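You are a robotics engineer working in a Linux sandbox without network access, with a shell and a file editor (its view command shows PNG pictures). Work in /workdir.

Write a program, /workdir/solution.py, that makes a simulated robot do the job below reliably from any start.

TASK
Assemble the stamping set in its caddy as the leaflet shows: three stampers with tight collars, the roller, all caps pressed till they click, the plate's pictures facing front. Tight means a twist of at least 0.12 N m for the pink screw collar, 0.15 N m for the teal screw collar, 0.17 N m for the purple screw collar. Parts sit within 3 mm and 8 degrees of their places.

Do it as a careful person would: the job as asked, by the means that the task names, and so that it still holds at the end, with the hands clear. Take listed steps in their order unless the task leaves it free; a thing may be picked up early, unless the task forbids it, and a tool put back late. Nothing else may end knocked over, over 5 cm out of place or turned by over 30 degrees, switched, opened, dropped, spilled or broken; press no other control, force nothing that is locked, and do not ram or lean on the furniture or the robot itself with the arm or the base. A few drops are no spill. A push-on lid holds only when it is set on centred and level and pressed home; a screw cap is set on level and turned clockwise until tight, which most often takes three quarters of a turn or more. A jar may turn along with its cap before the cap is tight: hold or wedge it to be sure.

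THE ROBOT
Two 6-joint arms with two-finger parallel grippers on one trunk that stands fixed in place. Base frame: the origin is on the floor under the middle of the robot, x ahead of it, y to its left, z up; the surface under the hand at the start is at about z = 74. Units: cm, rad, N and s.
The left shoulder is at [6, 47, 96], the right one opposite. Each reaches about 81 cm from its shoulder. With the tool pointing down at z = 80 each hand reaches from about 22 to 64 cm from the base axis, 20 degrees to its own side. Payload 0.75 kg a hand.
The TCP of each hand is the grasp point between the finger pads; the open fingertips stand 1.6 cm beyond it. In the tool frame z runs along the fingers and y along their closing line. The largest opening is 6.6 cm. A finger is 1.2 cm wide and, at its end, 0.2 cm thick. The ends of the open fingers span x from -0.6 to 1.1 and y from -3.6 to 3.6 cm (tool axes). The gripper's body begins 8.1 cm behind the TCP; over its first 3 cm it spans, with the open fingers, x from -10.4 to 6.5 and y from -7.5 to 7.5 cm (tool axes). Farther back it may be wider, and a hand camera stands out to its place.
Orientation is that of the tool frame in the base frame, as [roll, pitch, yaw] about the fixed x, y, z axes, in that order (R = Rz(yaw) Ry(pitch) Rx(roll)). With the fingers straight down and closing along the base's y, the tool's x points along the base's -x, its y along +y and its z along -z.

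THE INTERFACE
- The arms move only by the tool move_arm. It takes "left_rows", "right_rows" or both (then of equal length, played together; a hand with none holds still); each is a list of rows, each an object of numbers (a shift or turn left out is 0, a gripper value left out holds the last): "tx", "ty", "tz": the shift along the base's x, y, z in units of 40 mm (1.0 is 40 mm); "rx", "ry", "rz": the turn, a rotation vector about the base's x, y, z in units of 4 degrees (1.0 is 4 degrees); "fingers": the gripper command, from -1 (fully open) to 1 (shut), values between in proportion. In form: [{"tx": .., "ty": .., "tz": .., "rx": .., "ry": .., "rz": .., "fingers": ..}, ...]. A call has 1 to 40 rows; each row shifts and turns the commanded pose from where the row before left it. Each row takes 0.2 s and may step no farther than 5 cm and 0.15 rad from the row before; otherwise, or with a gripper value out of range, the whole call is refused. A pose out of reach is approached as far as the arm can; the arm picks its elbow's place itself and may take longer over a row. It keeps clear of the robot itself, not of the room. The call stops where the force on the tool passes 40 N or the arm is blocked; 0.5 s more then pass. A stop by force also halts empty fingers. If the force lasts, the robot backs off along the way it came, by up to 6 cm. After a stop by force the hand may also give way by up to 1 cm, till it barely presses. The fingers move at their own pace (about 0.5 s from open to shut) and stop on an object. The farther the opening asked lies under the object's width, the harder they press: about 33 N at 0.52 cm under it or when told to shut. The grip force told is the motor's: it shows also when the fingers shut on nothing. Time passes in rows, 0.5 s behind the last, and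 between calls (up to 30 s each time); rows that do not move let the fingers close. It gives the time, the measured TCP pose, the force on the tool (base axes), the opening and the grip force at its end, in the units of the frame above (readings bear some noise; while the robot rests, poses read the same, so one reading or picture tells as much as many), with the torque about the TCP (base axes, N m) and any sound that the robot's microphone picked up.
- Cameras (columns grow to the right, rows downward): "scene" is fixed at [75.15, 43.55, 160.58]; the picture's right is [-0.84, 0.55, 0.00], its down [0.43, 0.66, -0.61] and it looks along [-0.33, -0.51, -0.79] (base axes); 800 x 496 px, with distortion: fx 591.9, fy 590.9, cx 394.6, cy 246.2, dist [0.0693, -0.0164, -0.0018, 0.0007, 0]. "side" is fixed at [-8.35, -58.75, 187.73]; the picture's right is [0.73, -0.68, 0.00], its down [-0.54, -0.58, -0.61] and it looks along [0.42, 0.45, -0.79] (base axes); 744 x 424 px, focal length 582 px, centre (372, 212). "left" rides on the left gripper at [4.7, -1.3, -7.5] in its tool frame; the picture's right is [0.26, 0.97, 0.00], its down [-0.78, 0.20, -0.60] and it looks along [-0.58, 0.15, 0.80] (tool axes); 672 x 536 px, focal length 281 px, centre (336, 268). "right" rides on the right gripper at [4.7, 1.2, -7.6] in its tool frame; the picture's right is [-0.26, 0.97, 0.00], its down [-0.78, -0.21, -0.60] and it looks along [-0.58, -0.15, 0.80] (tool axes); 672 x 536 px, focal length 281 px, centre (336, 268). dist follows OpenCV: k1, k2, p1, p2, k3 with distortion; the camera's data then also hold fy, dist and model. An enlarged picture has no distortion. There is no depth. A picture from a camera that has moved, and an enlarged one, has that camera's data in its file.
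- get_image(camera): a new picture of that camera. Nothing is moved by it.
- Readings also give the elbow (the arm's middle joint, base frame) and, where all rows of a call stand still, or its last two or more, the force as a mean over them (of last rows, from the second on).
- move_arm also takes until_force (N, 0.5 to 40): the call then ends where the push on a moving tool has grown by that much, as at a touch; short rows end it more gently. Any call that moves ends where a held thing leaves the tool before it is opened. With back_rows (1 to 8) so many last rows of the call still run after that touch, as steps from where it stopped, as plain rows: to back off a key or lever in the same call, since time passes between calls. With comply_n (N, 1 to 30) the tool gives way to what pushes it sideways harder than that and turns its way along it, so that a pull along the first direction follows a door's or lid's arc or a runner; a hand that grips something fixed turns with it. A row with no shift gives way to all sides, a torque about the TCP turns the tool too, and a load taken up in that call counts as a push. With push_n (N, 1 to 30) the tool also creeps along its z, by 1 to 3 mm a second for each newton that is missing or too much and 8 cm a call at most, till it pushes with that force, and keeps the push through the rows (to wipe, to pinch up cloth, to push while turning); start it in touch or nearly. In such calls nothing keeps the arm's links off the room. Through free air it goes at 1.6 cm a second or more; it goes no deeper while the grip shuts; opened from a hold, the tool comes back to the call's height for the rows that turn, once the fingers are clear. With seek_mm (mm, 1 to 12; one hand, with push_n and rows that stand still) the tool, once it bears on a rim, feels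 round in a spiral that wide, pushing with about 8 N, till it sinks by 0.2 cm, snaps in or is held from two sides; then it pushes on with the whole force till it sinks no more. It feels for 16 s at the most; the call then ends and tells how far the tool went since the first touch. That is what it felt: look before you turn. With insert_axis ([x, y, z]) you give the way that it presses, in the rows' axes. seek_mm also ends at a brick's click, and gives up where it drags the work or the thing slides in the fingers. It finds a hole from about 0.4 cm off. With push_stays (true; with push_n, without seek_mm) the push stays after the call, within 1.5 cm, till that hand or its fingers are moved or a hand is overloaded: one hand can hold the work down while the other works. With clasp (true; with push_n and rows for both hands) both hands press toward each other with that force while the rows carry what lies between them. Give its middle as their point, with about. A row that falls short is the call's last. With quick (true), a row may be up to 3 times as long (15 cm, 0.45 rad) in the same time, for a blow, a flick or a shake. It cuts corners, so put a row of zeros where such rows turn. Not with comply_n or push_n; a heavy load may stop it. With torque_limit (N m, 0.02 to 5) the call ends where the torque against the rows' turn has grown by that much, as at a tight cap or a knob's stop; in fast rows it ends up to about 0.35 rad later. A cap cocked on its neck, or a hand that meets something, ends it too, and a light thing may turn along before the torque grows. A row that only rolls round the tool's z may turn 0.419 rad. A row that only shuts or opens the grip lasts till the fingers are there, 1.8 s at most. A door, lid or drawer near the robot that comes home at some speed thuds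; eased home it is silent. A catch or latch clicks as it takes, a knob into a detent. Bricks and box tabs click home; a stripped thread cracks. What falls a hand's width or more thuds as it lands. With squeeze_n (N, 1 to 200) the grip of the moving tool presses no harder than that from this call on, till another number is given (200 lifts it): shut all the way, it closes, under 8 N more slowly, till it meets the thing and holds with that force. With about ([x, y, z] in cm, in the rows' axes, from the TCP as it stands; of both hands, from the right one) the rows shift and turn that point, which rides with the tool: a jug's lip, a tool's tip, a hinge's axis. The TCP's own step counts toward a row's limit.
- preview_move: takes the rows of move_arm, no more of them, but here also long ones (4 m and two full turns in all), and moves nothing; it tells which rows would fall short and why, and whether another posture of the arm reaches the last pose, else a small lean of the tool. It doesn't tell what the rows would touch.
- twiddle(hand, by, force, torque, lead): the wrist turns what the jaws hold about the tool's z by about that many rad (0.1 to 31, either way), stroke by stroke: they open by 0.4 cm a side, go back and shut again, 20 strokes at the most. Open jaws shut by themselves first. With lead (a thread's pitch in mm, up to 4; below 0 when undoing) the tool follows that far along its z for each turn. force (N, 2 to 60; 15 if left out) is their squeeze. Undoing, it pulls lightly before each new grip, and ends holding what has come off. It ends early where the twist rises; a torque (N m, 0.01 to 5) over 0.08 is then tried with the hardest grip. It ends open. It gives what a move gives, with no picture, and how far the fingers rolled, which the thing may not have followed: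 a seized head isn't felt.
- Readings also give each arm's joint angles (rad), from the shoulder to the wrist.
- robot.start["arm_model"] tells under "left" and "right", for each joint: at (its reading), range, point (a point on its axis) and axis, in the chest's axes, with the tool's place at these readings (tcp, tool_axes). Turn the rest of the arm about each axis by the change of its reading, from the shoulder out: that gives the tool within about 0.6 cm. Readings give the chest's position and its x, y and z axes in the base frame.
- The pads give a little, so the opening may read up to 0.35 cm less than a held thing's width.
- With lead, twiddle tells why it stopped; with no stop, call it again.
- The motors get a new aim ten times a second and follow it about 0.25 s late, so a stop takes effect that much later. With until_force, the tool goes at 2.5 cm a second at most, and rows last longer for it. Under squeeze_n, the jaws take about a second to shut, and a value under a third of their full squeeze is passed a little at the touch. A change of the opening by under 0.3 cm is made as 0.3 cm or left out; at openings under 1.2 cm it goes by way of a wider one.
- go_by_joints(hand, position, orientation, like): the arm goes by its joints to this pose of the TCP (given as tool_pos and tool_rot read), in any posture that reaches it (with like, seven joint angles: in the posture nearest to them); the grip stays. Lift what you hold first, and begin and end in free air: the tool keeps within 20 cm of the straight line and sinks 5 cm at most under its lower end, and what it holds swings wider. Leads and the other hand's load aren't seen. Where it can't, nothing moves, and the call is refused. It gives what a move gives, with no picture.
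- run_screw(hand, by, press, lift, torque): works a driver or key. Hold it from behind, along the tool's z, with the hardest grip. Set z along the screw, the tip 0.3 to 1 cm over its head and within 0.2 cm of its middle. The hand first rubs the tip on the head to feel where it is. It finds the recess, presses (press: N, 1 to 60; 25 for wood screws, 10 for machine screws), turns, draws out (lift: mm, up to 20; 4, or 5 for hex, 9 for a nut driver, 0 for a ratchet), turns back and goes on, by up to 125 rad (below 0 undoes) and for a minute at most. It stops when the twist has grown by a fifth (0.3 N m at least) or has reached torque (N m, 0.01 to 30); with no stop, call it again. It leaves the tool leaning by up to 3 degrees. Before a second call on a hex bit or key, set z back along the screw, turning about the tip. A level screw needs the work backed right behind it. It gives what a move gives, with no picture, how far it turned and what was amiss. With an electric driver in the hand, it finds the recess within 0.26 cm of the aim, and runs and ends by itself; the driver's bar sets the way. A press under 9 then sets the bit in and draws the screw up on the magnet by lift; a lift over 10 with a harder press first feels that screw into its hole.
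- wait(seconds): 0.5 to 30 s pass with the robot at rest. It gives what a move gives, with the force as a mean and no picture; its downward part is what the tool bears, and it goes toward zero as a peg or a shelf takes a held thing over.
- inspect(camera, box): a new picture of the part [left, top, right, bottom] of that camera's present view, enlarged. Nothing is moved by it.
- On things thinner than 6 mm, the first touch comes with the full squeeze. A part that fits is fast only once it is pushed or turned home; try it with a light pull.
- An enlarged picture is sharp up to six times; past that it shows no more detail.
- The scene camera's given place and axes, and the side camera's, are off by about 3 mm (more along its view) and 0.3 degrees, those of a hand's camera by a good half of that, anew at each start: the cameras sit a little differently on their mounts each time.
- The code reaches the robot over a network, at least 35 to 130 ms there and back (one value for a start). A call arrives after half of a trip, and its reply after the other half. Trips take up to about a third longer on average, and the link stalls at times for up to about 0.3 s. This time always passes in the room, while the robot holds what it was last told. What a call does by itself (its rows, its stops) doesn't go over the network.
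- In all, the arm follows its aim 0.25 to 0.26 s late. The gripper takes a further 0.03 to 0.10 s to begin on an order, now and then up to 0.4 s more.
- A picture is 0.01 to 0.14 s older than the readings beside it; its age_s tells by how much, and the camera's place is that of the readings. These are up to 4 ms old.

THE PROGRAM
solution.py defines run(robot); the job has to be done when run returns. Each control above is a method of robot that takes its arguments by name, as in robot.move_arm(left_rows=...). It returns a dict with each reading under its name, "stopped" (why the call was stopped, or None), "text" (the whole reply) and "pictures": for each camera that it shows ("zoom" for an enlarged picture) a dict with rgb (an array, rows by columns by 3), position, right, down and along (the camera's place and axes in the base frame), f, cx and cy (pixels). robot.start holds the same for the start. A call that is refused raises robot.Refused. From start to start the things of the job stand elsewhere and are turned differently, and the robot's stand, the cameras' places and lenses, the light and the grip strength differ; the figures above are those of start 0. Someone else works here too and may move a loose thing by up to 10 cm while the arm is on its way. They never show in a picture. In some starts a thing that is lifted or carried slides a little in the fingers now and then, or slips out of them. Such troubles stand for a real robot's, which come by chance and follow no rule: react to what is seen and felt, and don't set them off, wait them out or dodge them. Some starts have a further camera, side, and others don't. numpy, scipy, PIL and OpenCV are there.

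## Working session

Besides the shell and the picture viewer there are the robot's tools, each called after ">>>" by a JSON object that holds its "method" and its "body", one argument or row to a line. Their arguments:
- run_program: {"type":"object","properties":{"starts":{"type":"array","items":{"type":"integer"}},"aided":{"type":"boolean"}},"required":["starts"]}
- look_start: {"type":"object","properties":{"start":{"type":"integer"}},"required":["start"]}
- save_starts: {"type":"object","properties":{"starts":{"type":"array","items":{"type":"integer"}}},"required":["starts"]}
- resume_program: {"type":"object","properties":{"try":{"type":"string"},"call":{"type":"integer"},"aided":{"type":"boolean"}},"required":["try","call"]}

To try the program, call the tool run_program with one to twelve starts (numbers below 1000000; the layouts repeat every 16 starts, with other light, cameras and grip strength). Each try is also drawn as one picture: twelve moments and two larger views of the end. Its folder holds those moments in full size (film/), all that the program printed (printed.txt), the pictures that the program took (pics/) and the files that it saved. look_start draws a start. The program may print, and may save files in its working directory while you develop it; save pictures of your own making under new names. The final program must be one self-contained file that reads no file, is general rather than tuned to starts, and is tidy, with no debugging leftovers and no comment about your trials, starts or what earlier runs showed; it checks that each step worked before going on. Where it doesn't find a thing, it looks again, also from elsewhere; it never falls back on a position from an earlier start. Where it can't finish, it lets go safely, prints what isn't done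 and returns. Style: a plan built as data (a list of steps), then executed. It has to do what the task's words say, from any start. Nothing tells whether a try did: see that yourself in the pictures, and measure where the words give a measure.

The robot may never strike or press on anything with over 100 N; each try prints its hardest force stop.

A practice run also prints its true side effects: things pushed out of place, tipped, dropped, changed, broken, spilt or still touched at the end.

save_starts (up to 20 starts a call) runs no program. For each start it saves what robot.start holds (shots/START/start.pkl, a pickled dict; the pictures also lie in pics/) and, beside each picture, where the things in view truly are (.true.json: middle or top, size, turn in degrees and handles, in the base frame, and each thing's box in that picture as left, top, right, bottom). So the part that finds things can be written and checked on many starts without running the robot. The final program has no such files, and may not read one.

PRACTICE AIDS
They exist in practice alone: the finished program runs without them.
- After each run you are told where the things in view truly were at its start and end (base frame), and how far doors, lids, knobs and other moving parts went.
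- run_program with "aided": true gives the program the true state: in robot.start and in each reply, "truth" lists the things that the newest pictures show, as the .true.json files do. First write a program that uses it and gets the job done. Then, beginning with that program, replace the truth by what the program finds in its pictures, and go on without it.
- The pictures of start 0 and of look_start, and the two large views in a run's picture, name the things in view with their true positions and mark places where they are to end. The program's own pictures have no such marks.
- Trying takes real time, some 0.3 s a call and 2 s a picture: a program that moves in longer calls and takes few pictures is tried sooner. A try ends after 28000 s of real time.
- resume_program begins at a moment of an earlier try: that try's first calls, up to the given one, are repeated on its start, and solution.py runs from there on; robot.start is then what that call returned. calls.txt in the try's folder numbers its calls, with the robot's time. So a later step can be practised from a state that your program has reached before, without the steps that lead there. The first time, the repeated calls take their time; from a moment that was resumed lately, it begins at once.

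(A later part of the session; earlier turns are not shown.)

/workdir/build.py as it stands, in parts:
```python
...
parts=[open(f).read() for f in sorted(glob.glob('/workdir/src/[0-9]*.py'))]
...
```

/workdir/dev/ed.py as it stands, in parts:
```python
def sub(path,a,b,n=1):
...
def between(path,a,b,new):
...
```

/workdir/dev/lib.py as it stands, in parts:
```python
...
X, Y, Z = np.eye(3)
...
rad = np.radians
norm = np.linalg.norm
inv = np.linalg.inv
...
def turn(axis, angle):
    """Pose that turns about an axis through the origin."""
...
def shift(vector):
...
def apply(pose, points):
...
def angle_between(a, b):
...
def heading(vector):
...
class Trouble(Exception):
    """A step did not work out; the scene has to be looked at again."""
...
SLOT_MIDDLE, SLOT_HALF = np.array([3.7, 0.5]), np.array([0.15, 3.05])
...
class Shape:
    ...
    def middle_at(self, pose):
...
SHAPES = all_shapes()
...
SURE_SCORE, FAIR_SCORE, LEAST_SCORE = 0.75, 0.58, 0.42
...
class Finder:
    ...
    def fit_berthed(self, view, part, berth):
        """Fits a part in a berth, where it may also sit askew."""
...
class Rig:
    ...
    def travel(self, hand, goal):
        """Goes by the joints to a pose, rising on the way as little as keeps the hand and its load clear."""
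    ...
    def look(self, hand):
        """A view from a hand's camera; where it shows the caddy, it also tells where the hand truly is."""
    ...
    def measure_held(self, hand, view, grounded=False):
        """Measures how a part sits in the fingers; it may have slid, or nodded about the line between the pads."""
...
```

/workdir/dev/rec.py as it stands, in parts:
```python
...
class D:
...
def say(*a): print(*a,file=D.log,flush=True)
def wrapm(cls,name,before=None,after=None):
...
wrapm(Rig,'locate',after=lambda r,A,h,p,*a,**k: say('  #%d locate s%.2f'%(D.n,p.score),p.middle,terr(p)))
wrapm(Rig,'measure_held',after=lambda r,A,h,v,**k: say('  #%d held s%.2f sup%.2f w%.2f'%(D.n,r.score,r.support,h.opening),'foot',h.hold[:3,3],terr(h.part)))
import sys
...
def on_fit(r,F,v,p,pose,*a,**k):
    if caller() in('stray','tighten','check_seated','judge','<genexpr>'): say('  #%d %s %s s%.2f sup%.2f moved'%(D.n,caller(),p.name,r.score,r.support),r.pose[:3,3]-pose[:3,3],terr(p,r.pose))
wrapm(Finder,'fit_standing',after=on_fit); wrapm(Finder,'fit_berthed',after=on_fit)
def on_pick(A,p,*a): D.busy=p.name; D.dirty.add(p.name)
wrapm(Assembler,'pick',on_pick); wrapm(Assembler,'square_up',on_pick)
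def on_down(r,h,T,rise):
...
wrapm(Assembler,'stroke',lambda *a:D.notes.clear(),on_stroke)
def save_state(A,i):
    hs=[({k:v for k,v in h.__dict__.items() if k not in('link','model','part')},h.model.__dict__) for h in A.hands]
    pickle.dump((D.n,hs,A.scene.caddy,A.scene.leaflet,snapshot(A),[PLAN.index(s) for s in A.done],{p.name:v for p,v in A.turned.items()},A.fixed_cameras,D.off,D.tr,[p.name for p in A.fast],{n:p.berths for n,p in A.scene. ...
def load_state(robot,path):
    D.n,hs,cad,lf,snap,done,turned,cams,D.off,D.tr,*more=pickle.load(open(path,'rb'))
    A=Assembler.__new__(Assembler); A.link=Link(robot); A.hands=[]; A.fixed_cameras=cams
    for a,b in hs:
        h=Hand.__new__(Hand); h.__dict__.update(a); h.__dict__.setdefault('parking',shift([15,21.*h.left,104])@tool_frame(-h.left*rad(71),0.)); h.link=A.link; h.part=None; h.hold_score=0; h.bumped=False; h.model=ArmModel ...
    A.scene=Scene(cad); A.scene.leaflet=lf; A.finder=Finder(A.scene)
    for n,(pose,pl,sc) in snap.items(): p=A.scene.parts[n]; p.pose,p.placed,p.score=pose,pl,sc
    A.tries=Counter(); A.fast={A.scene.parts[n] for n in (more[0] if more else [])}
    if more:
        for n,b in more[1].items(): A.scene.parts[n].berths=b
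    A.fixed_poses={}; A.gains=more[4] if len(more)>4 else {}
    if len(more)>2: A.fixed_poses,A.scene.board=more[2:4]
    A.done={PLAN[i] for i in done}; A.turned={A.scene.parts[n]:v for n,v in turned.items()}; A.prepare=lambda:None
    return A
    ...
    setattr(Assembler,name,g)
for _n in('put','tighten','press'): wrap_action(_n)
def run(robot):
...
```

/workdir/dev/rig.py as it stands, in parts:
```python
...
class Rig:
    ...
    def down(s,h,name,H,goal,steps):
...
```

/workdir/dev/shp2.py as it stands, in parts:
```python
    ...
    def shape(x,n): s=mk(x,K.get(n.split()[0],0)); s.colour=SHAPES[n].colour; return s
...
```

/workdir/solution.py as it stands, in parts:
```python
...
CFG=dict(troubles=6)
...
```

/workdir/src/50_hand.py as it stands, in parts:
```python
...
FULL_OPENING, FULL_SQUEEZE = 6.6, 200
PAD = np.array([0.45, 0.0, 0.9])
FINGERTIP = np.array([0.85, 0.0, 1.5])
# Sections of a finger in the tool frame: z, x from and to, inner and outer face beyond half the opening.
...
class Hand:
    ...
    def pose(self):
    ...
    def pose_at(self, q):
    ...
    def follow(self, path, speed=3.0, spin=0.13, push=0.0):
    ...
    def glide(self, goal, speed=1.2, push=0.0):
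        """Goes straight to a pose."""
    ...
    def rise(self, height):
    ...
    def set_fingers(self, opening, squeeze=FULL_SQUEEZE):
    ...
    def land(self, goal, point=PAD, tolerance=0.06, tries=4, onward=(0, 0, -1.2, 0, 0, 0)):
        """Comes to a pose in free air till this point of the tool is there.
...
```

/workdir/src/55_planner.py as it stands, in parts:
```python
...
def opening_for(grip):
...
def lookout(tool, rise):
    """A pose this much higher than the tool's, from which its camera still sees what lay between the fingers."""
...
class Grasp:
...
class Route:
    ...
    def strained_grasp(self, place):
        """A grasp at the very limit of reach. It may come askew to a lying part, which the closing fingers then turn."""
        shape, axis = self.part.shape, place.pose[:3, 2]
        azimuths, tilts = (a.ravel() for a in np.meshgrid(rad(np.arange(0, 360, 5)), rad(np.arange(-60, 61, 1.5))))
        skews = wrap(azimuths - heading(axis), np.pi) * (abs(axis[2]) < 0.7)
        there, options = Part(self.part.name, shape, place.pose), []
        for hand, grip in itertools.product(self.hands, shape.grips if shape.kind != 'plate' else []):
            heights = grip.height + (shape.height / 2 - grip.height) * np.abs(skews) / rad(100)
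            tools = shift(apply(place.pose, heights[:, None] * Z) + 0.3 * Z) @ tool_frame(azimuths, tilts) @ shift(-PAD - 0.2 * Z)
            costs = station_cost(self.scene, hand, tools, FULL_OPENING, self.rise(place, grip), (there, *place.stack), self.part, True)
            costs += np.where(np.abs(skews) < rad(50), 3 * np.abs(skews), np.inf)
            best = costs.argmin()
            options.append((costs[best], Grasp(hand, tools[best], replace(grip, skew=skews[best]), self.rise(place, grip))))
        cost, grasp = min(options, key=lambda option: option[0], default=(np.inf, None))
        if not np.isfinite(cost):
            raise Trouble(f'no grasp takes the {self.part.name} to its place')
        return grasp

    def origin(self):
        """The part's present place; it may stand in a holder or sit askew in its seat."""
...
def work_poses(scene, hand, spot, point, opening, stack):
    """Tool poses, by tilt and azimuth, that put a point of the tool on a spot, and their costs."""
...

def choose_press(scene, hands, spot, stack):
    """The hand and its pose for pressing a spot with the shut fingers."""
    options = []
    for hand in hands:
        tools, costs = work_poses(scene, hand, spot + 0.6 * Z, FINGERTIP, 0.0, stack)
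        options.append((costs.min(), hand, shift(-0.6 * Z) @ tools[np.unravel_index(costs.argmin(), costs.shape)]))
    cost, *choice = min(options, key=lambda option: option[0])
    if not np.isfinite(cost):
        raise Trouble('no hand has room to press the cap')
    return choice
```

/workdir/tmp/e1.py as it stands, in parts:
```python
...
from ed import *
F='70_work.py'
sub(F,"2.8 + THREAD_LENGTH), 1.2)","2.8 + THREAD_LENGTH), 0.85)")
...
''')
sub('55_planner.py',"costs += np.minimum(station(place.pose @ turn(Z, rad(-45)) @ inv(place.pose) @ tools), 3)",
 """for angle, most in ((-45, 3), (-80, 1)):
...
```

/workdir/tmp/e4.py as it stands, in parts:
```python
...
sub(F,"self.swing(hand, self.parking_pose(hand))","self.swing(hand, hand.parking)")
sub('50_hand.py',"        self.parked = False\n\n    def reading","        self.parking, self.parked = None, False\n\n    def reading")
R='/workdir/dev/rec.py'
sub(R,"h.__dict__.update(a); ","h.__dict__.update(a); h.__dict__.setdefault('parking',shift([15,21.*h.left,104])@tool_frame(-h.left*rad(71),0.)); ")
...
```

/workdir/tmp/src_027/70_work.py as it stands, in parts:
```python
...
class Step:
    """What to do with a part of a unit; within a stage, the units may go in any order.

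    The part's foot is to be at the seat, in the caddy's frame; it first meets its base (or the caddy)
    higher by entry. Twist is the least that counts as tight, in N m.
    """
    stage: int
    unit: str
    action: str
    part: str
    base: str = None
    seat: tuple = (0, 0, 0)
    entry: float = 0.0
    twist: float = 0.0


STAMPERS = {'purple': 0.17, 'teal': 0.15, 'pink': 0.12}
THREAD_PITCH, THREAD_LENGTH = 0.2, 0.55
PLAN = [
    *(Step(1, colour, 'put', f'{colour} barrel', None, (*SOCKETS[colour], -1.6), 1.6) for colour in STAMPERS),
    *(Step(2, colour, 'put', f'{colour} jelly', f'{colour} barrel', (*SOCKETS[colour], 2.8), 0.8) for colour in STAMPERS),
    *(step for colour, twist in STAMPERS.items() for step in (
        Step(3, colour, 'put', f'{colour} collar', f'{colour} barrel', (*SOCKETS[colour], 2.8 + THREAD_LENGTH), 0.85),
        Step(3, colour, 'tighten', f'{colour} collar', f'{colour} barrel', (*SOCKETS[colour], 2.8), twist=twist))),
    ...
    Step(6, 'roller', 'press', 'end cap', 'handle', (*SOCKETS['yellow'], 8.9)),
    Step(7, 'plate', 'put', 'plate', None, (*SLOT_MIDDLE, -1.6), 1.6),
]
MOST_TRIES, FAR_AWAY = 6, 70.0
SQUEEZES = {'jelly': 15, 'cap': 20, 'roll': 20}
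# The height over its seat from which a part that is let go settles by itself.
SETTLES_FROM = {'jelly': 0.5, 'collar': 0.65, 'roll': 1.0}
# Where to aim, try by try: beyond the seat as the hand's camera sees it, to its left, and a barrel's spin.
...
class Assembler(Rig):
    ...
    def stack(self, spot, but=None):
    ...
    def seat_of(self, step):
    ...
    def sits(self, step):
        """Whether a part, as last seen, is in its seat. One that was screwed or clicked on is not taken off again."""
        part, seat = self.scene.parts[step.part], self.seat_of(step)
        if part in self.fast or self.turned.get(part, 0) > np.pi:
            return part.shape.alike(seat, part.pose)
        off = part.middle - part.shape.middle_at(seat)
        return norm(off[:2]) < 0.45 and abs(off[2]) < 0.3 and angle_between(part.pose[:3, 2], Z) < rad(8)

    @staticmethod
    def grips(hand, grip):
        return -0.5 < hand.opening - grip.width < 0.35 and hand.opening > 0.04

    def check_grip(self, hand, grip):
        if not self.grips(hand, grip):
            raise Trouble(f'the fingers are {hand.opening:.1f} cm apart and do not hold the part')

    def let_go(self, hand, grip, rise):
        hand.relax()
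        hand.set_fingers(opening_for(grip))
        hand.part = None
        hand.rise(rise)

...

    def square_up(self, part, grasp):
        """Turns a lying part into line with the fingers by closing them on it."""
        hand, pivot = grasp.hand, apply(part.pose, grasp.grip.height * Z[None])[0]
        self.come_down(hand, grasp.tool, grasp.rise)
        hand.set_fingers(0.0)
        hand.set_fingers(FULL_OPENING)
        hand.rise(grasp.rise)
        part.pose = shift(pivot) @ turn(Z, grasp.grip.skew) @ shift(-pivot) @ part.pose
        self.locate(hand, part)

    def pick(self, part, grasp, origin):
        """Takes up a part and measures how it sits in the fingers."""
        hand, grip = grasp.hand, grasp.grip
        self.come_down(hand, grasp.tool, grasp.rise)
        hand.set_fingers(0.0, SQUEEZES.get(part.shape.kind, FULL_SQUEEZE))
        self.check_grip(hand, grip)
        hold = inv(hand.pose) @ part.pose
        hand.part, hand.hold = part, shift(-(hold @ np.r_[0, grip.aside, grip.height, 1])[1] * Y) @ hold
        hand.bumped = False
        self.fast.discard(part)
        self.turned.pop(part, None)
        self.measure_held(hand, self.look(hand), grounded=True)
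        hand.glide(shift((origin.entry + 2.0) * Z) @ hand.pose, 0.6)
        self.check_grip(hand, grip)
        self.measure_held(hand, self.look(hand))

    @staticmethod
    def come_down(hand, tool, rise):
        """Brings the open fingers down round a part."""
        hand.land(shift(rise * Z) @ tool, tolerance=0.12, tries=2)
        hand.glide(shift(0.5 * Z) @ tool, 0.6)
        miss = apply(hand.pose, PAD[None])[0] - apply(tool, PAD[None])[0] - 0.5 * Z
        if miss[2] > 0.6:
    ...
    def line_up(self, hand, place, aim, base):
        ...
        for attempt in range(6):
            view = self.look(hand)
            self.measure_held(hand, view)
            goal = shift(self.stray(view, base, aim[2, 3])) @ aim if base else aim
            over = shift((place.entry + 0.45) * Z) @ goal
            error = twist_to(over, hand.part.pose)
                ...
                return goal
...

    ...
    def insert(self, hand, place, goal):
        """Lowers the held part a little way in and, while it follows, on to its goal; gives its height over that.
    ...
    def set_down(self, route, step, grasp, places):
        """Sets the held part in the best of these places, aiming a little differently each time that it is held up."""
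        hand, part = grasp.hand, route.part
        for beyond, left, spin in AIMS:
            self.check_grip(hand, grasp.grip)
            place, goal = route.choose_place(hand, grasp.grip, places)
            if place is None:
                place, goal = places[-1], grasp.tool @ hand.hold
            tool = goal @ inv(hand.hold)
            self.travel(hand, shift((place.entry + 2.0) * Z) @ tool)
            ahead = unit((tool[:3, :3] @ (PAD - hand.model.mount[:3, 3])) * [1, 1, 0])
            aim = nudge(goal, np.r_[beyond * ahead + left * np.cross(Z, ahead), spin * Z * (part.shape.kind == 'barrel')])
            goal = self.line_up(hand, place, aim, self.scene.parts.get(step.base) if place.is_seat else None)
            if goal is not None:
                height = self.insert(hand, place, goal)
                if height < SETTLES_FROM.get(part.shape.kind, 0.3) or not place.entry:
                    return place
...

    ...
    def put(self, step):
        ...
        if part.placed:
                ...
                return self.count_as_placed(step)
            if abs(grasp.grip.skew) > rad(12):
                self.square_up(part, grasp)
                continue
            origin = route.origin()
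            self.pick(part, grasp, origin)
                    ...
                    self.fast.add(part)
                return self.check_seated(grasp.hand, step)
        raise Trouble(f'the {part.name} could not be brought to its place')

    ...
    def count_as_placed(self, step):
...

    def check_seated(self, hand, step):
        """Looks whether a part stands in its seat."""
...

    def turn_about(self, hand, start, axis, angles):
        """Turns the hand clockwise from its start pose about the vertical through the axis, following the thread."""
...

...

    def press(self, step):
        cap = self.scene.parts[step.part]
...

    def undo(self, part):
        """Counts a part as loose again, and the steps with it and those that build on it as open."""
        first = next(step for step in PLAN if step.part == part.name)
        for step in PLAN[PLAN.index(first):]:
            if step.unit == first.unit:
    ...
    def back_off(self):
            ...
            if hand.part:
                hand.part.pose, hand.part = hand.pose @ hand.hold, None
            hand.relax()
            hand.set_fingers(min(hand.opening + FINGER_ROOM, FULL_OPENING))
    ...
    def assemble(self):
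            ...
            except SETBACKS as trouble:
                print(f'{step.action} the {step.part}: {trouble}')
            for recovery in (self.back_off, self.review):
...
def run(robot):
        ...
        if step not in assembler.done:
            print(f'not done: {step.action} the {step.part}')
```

```bash
cd /workdir; python - <<'E'
import sys; sys.path.insert(0,'dev')
from ed import *
W='70_work.py'
sub(W,'''    Step(7, 'plate', 'put', 'plate', None, (*SLOT_MIDDLE, -1.6), 1.6),
''','''    Step(7, 'plate', 'put', 'plate', None, (*SLOT_MIDDLE, -1.6), 1.6),
    Step(7, 'plate', 'push_home', 'plate', None, (*SLOT_MIDDLE, -1.6)),
''')
sub(W,"MOST_TRIES, FAR_AWAY = 6, 70.0","MOST_TRIES, FAR_AWAY, MOST_SLIDE, MOST_SKEW = 6, 70.0, 0.7, rad(12)")
sub(W,"SETTLES_FROM = {'jelly': 0.5, 'collar': 0.65, 'roll': 1.0}","SETTLES_FROM = {'jelly': 0.5, 'collar': 0.65, 'cap': 0.42, 'roll': 1.0, 'plate': 0.45}")
sub(W,'''        off = part.middle - part.shape.middle_at(seat)
        return norm(off[:2]) < 0.45 and abs(off[2]) < 0.3 and angle_between(part.pose[:3, 2], Z) < rad(8)
''','''        off = part.middle - part.shape.middle_at(seat)
        return norm(off[:2]) < (0.6 if step.base else 0.45) and abs(off[2]) < 0.3 and angle_between(part.pose[:3, 2], Z) < rad(8)
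''')
sub(W,'''        return -0.5 < hand.opening - grip.width < 0.35 and hand.opening > 0.04
''','''        return -0.5 - abs(grip.skew) < hand.opening - grip.width < 0.35 + 4 * abs(grip.skew) and hand.opening > 0.04
''')
between(W,'    def square_up','    @staticmethod\n    def come_down','''    def pick(self, part, grasp, origin):
        """Takes up a part and measures how it sits in the fingers. A jelly is not to be held by its flange."""
        hand, grip = grasp.hand, grasp.grip
        for higher in (0.0, 0.3, 0.6):
            if higher:
                hand.set_fingers(opening_for(grip))
            self.come_down(hand, shift(higher * part.pose[:3, 2]) @ grasp.tool, grasp.rise)
            hand.set_fingers(0.0, SQUEEZES.get(part.shape.kind, FULL_SQUEEZE))
            if part.shape.kind != 'jelly' or not 0.02 < hand.opening - grip.width < 0.4:
                break
        self.check_grip(hand, grip)
        hold = inv(hand.pose) @ part.pose
        hand.part, hand.hold = part, shift(-(hold @ np.r_[0, grip.aside, grip.height, 1])[1] * Y) @ hold
        hand.bumped, part.tumbled = False, False
        self.fast.discard(part)
        self.turned.pop(part, None)
        self.measure_held(hand, self.look(hand), grounded=True)
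        hand.glide(shift((origin.entry + 2.0) * Z) @ hand.pose, 0.6)
        self.check_grip(hand, grip)
        self.measure_held(hand, self.look(hand))

''')
sub(W,'''            self.measure_held(hand, view)
            goal = shift(self.stray''','''            self.measure_held(hand, view)
            self.check_hold(hand, place)
            goal = shift(self.stray''')
sub(W,'''    def let_go(self''','''    @staticmethod
    def check_hold(hand, place):
        if place.is_seat and (hand.slide > MOST_SLIDE or hand.hold_in_doubt):
            raise Trouble(f'the {hand.part.name} has slid in the fingers')

    def let_go(self''')
sub(W,'''            if place is None:
                place, goal = places[-1], grasp.tool @ hand.hold
            tool = goal @ inv(hand.hold)
''','''            if place is None:
                place, goal = places[-1], grasp.tool @ hand.hold
                lowest = apply(np.array([place.pose, goal]), part.shape.points)[..., 2].min(1)
                goal = shift((lowest[0] - lowest[1]) * Z) @ goal
            self.check_hold(hand, place)
            tool = goal @ inv(hand.hold)
''')
sub(W,'''                height = self.insert(hand, place, goal)
''','''                self.caddy_touched |= place.is_seat
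                height = self.insert(hand, place, goal)
''')
sub(W,'''        hand, part = grasp.hand, route.part
        try:
            place = self.set_down(route, step, grasp, route.places + [origin])
''','''        hand, part = grasp.hand, route.part
        places = [place for place in route.places if not place.is_seat or abs(grasp.grip.skew) < MOST_SKEW]
        try:
            place = self.set_down(route, step, grasp, places + [origin])
''')
sub(W,'''            if abs(grasp.grip.skew) > rad(12):
                self.square_up(part, grasp)
                continue
''','')
between(W,'    def check_seated','    def turn_about','''    def inspect(self, step):
        """Takes a view of a seat from the front."""
        top = self.seat_of(step)[:3, 3] + SHAPES[step.part].height * Z
        hand, tool = choose_press(self.scene, self.hands, top + 2 * Z, self.stack(top), facing=1.5)
        self.travel(hand, lookout(tool, 3.0))
        hand.set_fingers(FULL_OPENING)
        return self.look(hand)

    def measure_seated(self, view, step):
        """Measures a part that should stand in its seat; tells whether it shows there."""
        part = self.scene.parts[step.part]
        self.count_as_placed(step)
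        sighting = self.finder.fit_berthed(view, part, part.pose)
        if sighting.support > 0.45:
            part.pose = sighting.pose
        return max(sighting.score, sighting.support) >= LEAST_SCORE

    def check_seated(self, hand, step):
        """Looks whether a part stands in its seat and, if it does not seem to, once more from the front."""
        part = self.scene.parts[step.part]
        self.count_as_placed(step)
        hand.glide(hand.pose_at(hand.intent) @ shift(-1.0 * Z))
        if not (self.measure_seated(self.look(hand), step) and self.sits(step)):
            self.count_as_placed(step)
            if not self.measure_seated(self.inspect(step), step):
                raise Trouble(f'the {part.name} does not show in its place')
            if not self.sits(step):
                self.undo(part)
                raise Trouble(f'the {part.name} does not sit right')
        self.count_as_placed(step)

''')
sub(W,'''                return self.check_seated(grasp.hand, step)
''','''                return self.count_as_placed(step) if part.shape.kind == 'plate' else self.check_seated(grasp.hand, step)
''')
sub(W,'''            hand.set_fingers(0.0)
            self.check_grip(hand, grip)
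            tight''','''            hand.set_fingers(0.0)
            self.check_grip(hand, grip)
            self.caddy_touched = True
            tight''')
between(W,'    def press(self','    def undo(self','''    def push_down(self, spot, point, forces, facing=0.0):
        """Pushes on a spot with this point of the shut fingers, harder and harder; gives the hand and whether it clicked."""
        hand, tool = choose_press(self.scene, self.hands, spot, self.stack(spot), point, facing)
        heard = len(self.link.sounds)
        self.travel(hand, lookout(tool, 4.0))
        hand.set_fingers(0.0)
        self.look(hand)
        hand.land(shift(0.6 * Z) @ tool, point, tolerance=0.1, tries=3)
        self.caddy_touched = True
        hand.glide(shift(-0.15 * Z) @ tool, 0.3)
        for force in forces:
            if not self.clicked(heard):
                hand.follow([hand.intent], 0.5, push=force)
        hand.follow([hand.intent], 0.8)
        hand.rise(2.5)
        hand.set_fingers(FULL_OPENING)
        return hand, self.clicked(heard)

    def press(self, step):
        cap = self.scene.parts[step.part]
        if cap in self.fast:
            return
        top = apply(cap.pose, cap.shape.height * Z[None])[0]
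        hand, clicked = self.push_down(top, FINGERTIP, (8, 14, 19, 24, 28, 32))
        if clicked:
            self.fast.add(cap)
        self.check_seated(hand, step)
        if not clicked:
            raise Trouble(f'the {cap.name} did not click')

    def push_home(self, step):
        """Looks at the plate from the front; if it is wedged in its slot, pushes its higher corner down."""
        plate = self.scene.parts[step.part]
        for force in (3, 6, 10, None):
            if not self.measure_seated(self.inspect(step), step):
                raise Trouble('the plate does not show in its slot')
            corners = apply(plate.pose, np.array([-2 * Y, 2 * Y]) + plate.shape.height * Z)
            corner = corners[corners[:, 2].argmax()]
            if corner[2] < self.seat_of(step)[2, 3] + plate.shape.height + 0.3:
                return self.count_as_placed(step)
            if force:
                self.push_down(corner, FINGER_END, [force], facing=1.5)
        self.undo(plate)
        raise Trouble('the plate does not go home')

''')
sub(W,'''        first = next(step for step in PLAN if step.part == part.name)
''','''        first, part.tumbled = next(step for step in PLAN if step.part == part.name), True
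''')
sub(W,'''                hand.part.pose, hand.part = hand.pose @ hand.hold, None
''','''                hand.part.pose, hand.part.tumbled = hand.pose @ hand.hold, True
                hand.part = None
''')
sub(W,"print(f'{step.action} the {step.part}: {trouble}')","print(f'{step}: {trouble}')")
sub(W,"print(f'not done: {step.action} the {step.part}')","print(f'not done: {step}')")
sub(W,'''    twist: float = 0.0

''','''    twist: float = 0.0

    def __str__(self):
        return f"{self.action.replace('_', ' ')} the {self.part}"

''')
sub('50_hand.py','FINGERTIP = np.array([0.85, 0.0, 1.5])','FINGERTIP, FINGER_END = np.array([0.85, 0.0, 1.5]), np.array([0.45, 0.0, 1.5])')
P='55_planner.py'
between(P,'def choose_press',None,'''def choose_press(scene, hands, spot, stack, point=FINGERTIP, facing=0.0):
    """The hand and its pose for pressing a spot with the shut fingers; facing weighs the wish to come from the front."""
    options = []
    for hand in hands:
        tools, costs = work_poses(scene, hand, spot + 0.6 * Z, point, 0.0, stack)
        costs += facing * heading(tools[..., :3, 2]) ** 2
        options.append((costs.min(), hand, shift(-0.6 * Z) @ tools[np.unravel_index(costs.argmin(), costs.shape)]))
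    cost, *choice = min(options, key=lambda option: option[0])
    if not np.isfinite(cost):
        raise Trouble('no hand has room to press')
    return choice


''')
sub(P,'''It may come askew to a lying part, which the closing fingers then turn."""''','''It may come askew to a lying part, good enough to fetch it nearer."""''')
sub(P,'''            options.append((costs[best], Grasp(hand, tools[best], replace(grip, skew=skews[best]), self.rise(place, grip))))
''','''            askew = replace(grip, height=heights[best], skew=skews[best])
            options.append((costs[best], Grasp(hand, tools[best], askew, self.rise(place, grip))))
''')
R='/workdir/dev/rec.py'
sub(R,"; wrapm(Assembler,'square_up',on_pick)","")
sub(R,"'check_seated','judge'","'measure_seated','judge'")
sub(R,"for _n in('put','tighten','press')","for _n in('put','tighten','press','push_home')")
sub(R,"A.tries=Counter();","A.tries=Counter(); A.caddy_touched=True\n    for n in CFG.get('tumbled',[]): A.scene.parts[n].tumbled=True\n   ")
sub(R,"'foot',h.hold[:3,3]","'foot',h.hold[:3,3],'slide %.1f'%h.slide if h.slide>.3 else ''")
sub(R,"def save_state","wrapm(Assembler,'inspect',after=lambda v,A,s: say('  #%d inspect'%D.n,v.registered,v.eye))\nwrapm(Assembler,'push_down',after=lambda r,A,spot,*a,**k: say('  #%d pushed'%D.n,spot,r[0].name,r[1]))\ndef save_state")
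E
python build.py; grep -n "A.tries=Counter" -A3 dev/rec.py; ls runs/027_start54/state22* runs/027_start52/state10* runs/027_start50/state1_* runs/023_start12/state1_*
```

```text
99:    A.tries=Counter(); A.caddy_touched=True
100-    for n in CFG.get('tumbled',[]): A.scene.parts[n].tumbled=True
101-    A.fast={A.scene.parts[n] for n in (more[0] if more else [])}
102-    if more:
runs/023_start12/state1_202.pkl
runs/023_start12/state1_221.pkl
runs/023_start12/state1_258.pkl
runs/023_start12/state1_61.pkl
runs/027_start50/state1_389.pkl
runs/027_start50/state1_575.pkl
runs/027_start50/state1_96.pkl
runs/027_start52/state10_753.pkl
runs/027_start52/state10_819.pkl
runs/027_start54/state22_1611.pkl
```

```bash
cd /workdir; ls; wc -l src/*.py; cat build.py; ls runs | tail -30
```

```text
build.py
dev
pics
runs
shots
solution.py
src
start0
tmp
    99 src/10_geometry.py
   130 src/20_arm.py
   287 src/30_view.py
   171 src/35_caddy.py
   180 src/40_parts.py
   126 src/45_scene.py
   323 src/46_find.py
   235 src/50_hand.py
   235 src/55_planner.py
   269 src/60_rig.py
   512 src/70_work.py
  2567 total
import glob,sys
parts=[open(f).read() for f in sorted(glob.glob('/workdir/src/[0-9]*.py'))]
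body=''.join(parts).rstrip()+'\n'
open('/workdir/dev/lib.py','w').write(body)
if len(sys.argv)>1:
    extra='' if sys.argv[1]=='final' else '\n\nCFG=dict(%s)\n'%(sys.argv[2] if len(sys.argv)>2 else '')+open(f'/workdir/dev/{sys.argv[1]}.py').read()
    open('/workdir/solution.py','w').write(body+extra)
024_start37
024_start38
024_start39
024_start40
024_start41
024_start42
024_start43
024_start45
024_start46
025_start35
025_start38
025_start39
026_start35
026_start36
026_start41
026_start42
026_start43
026_start46
027_start48
027_start49
027_start50
027_start51
027_start52
027_start53
027_start54
027_start55
027_start56
027_start57
027_start58
027_start63
```

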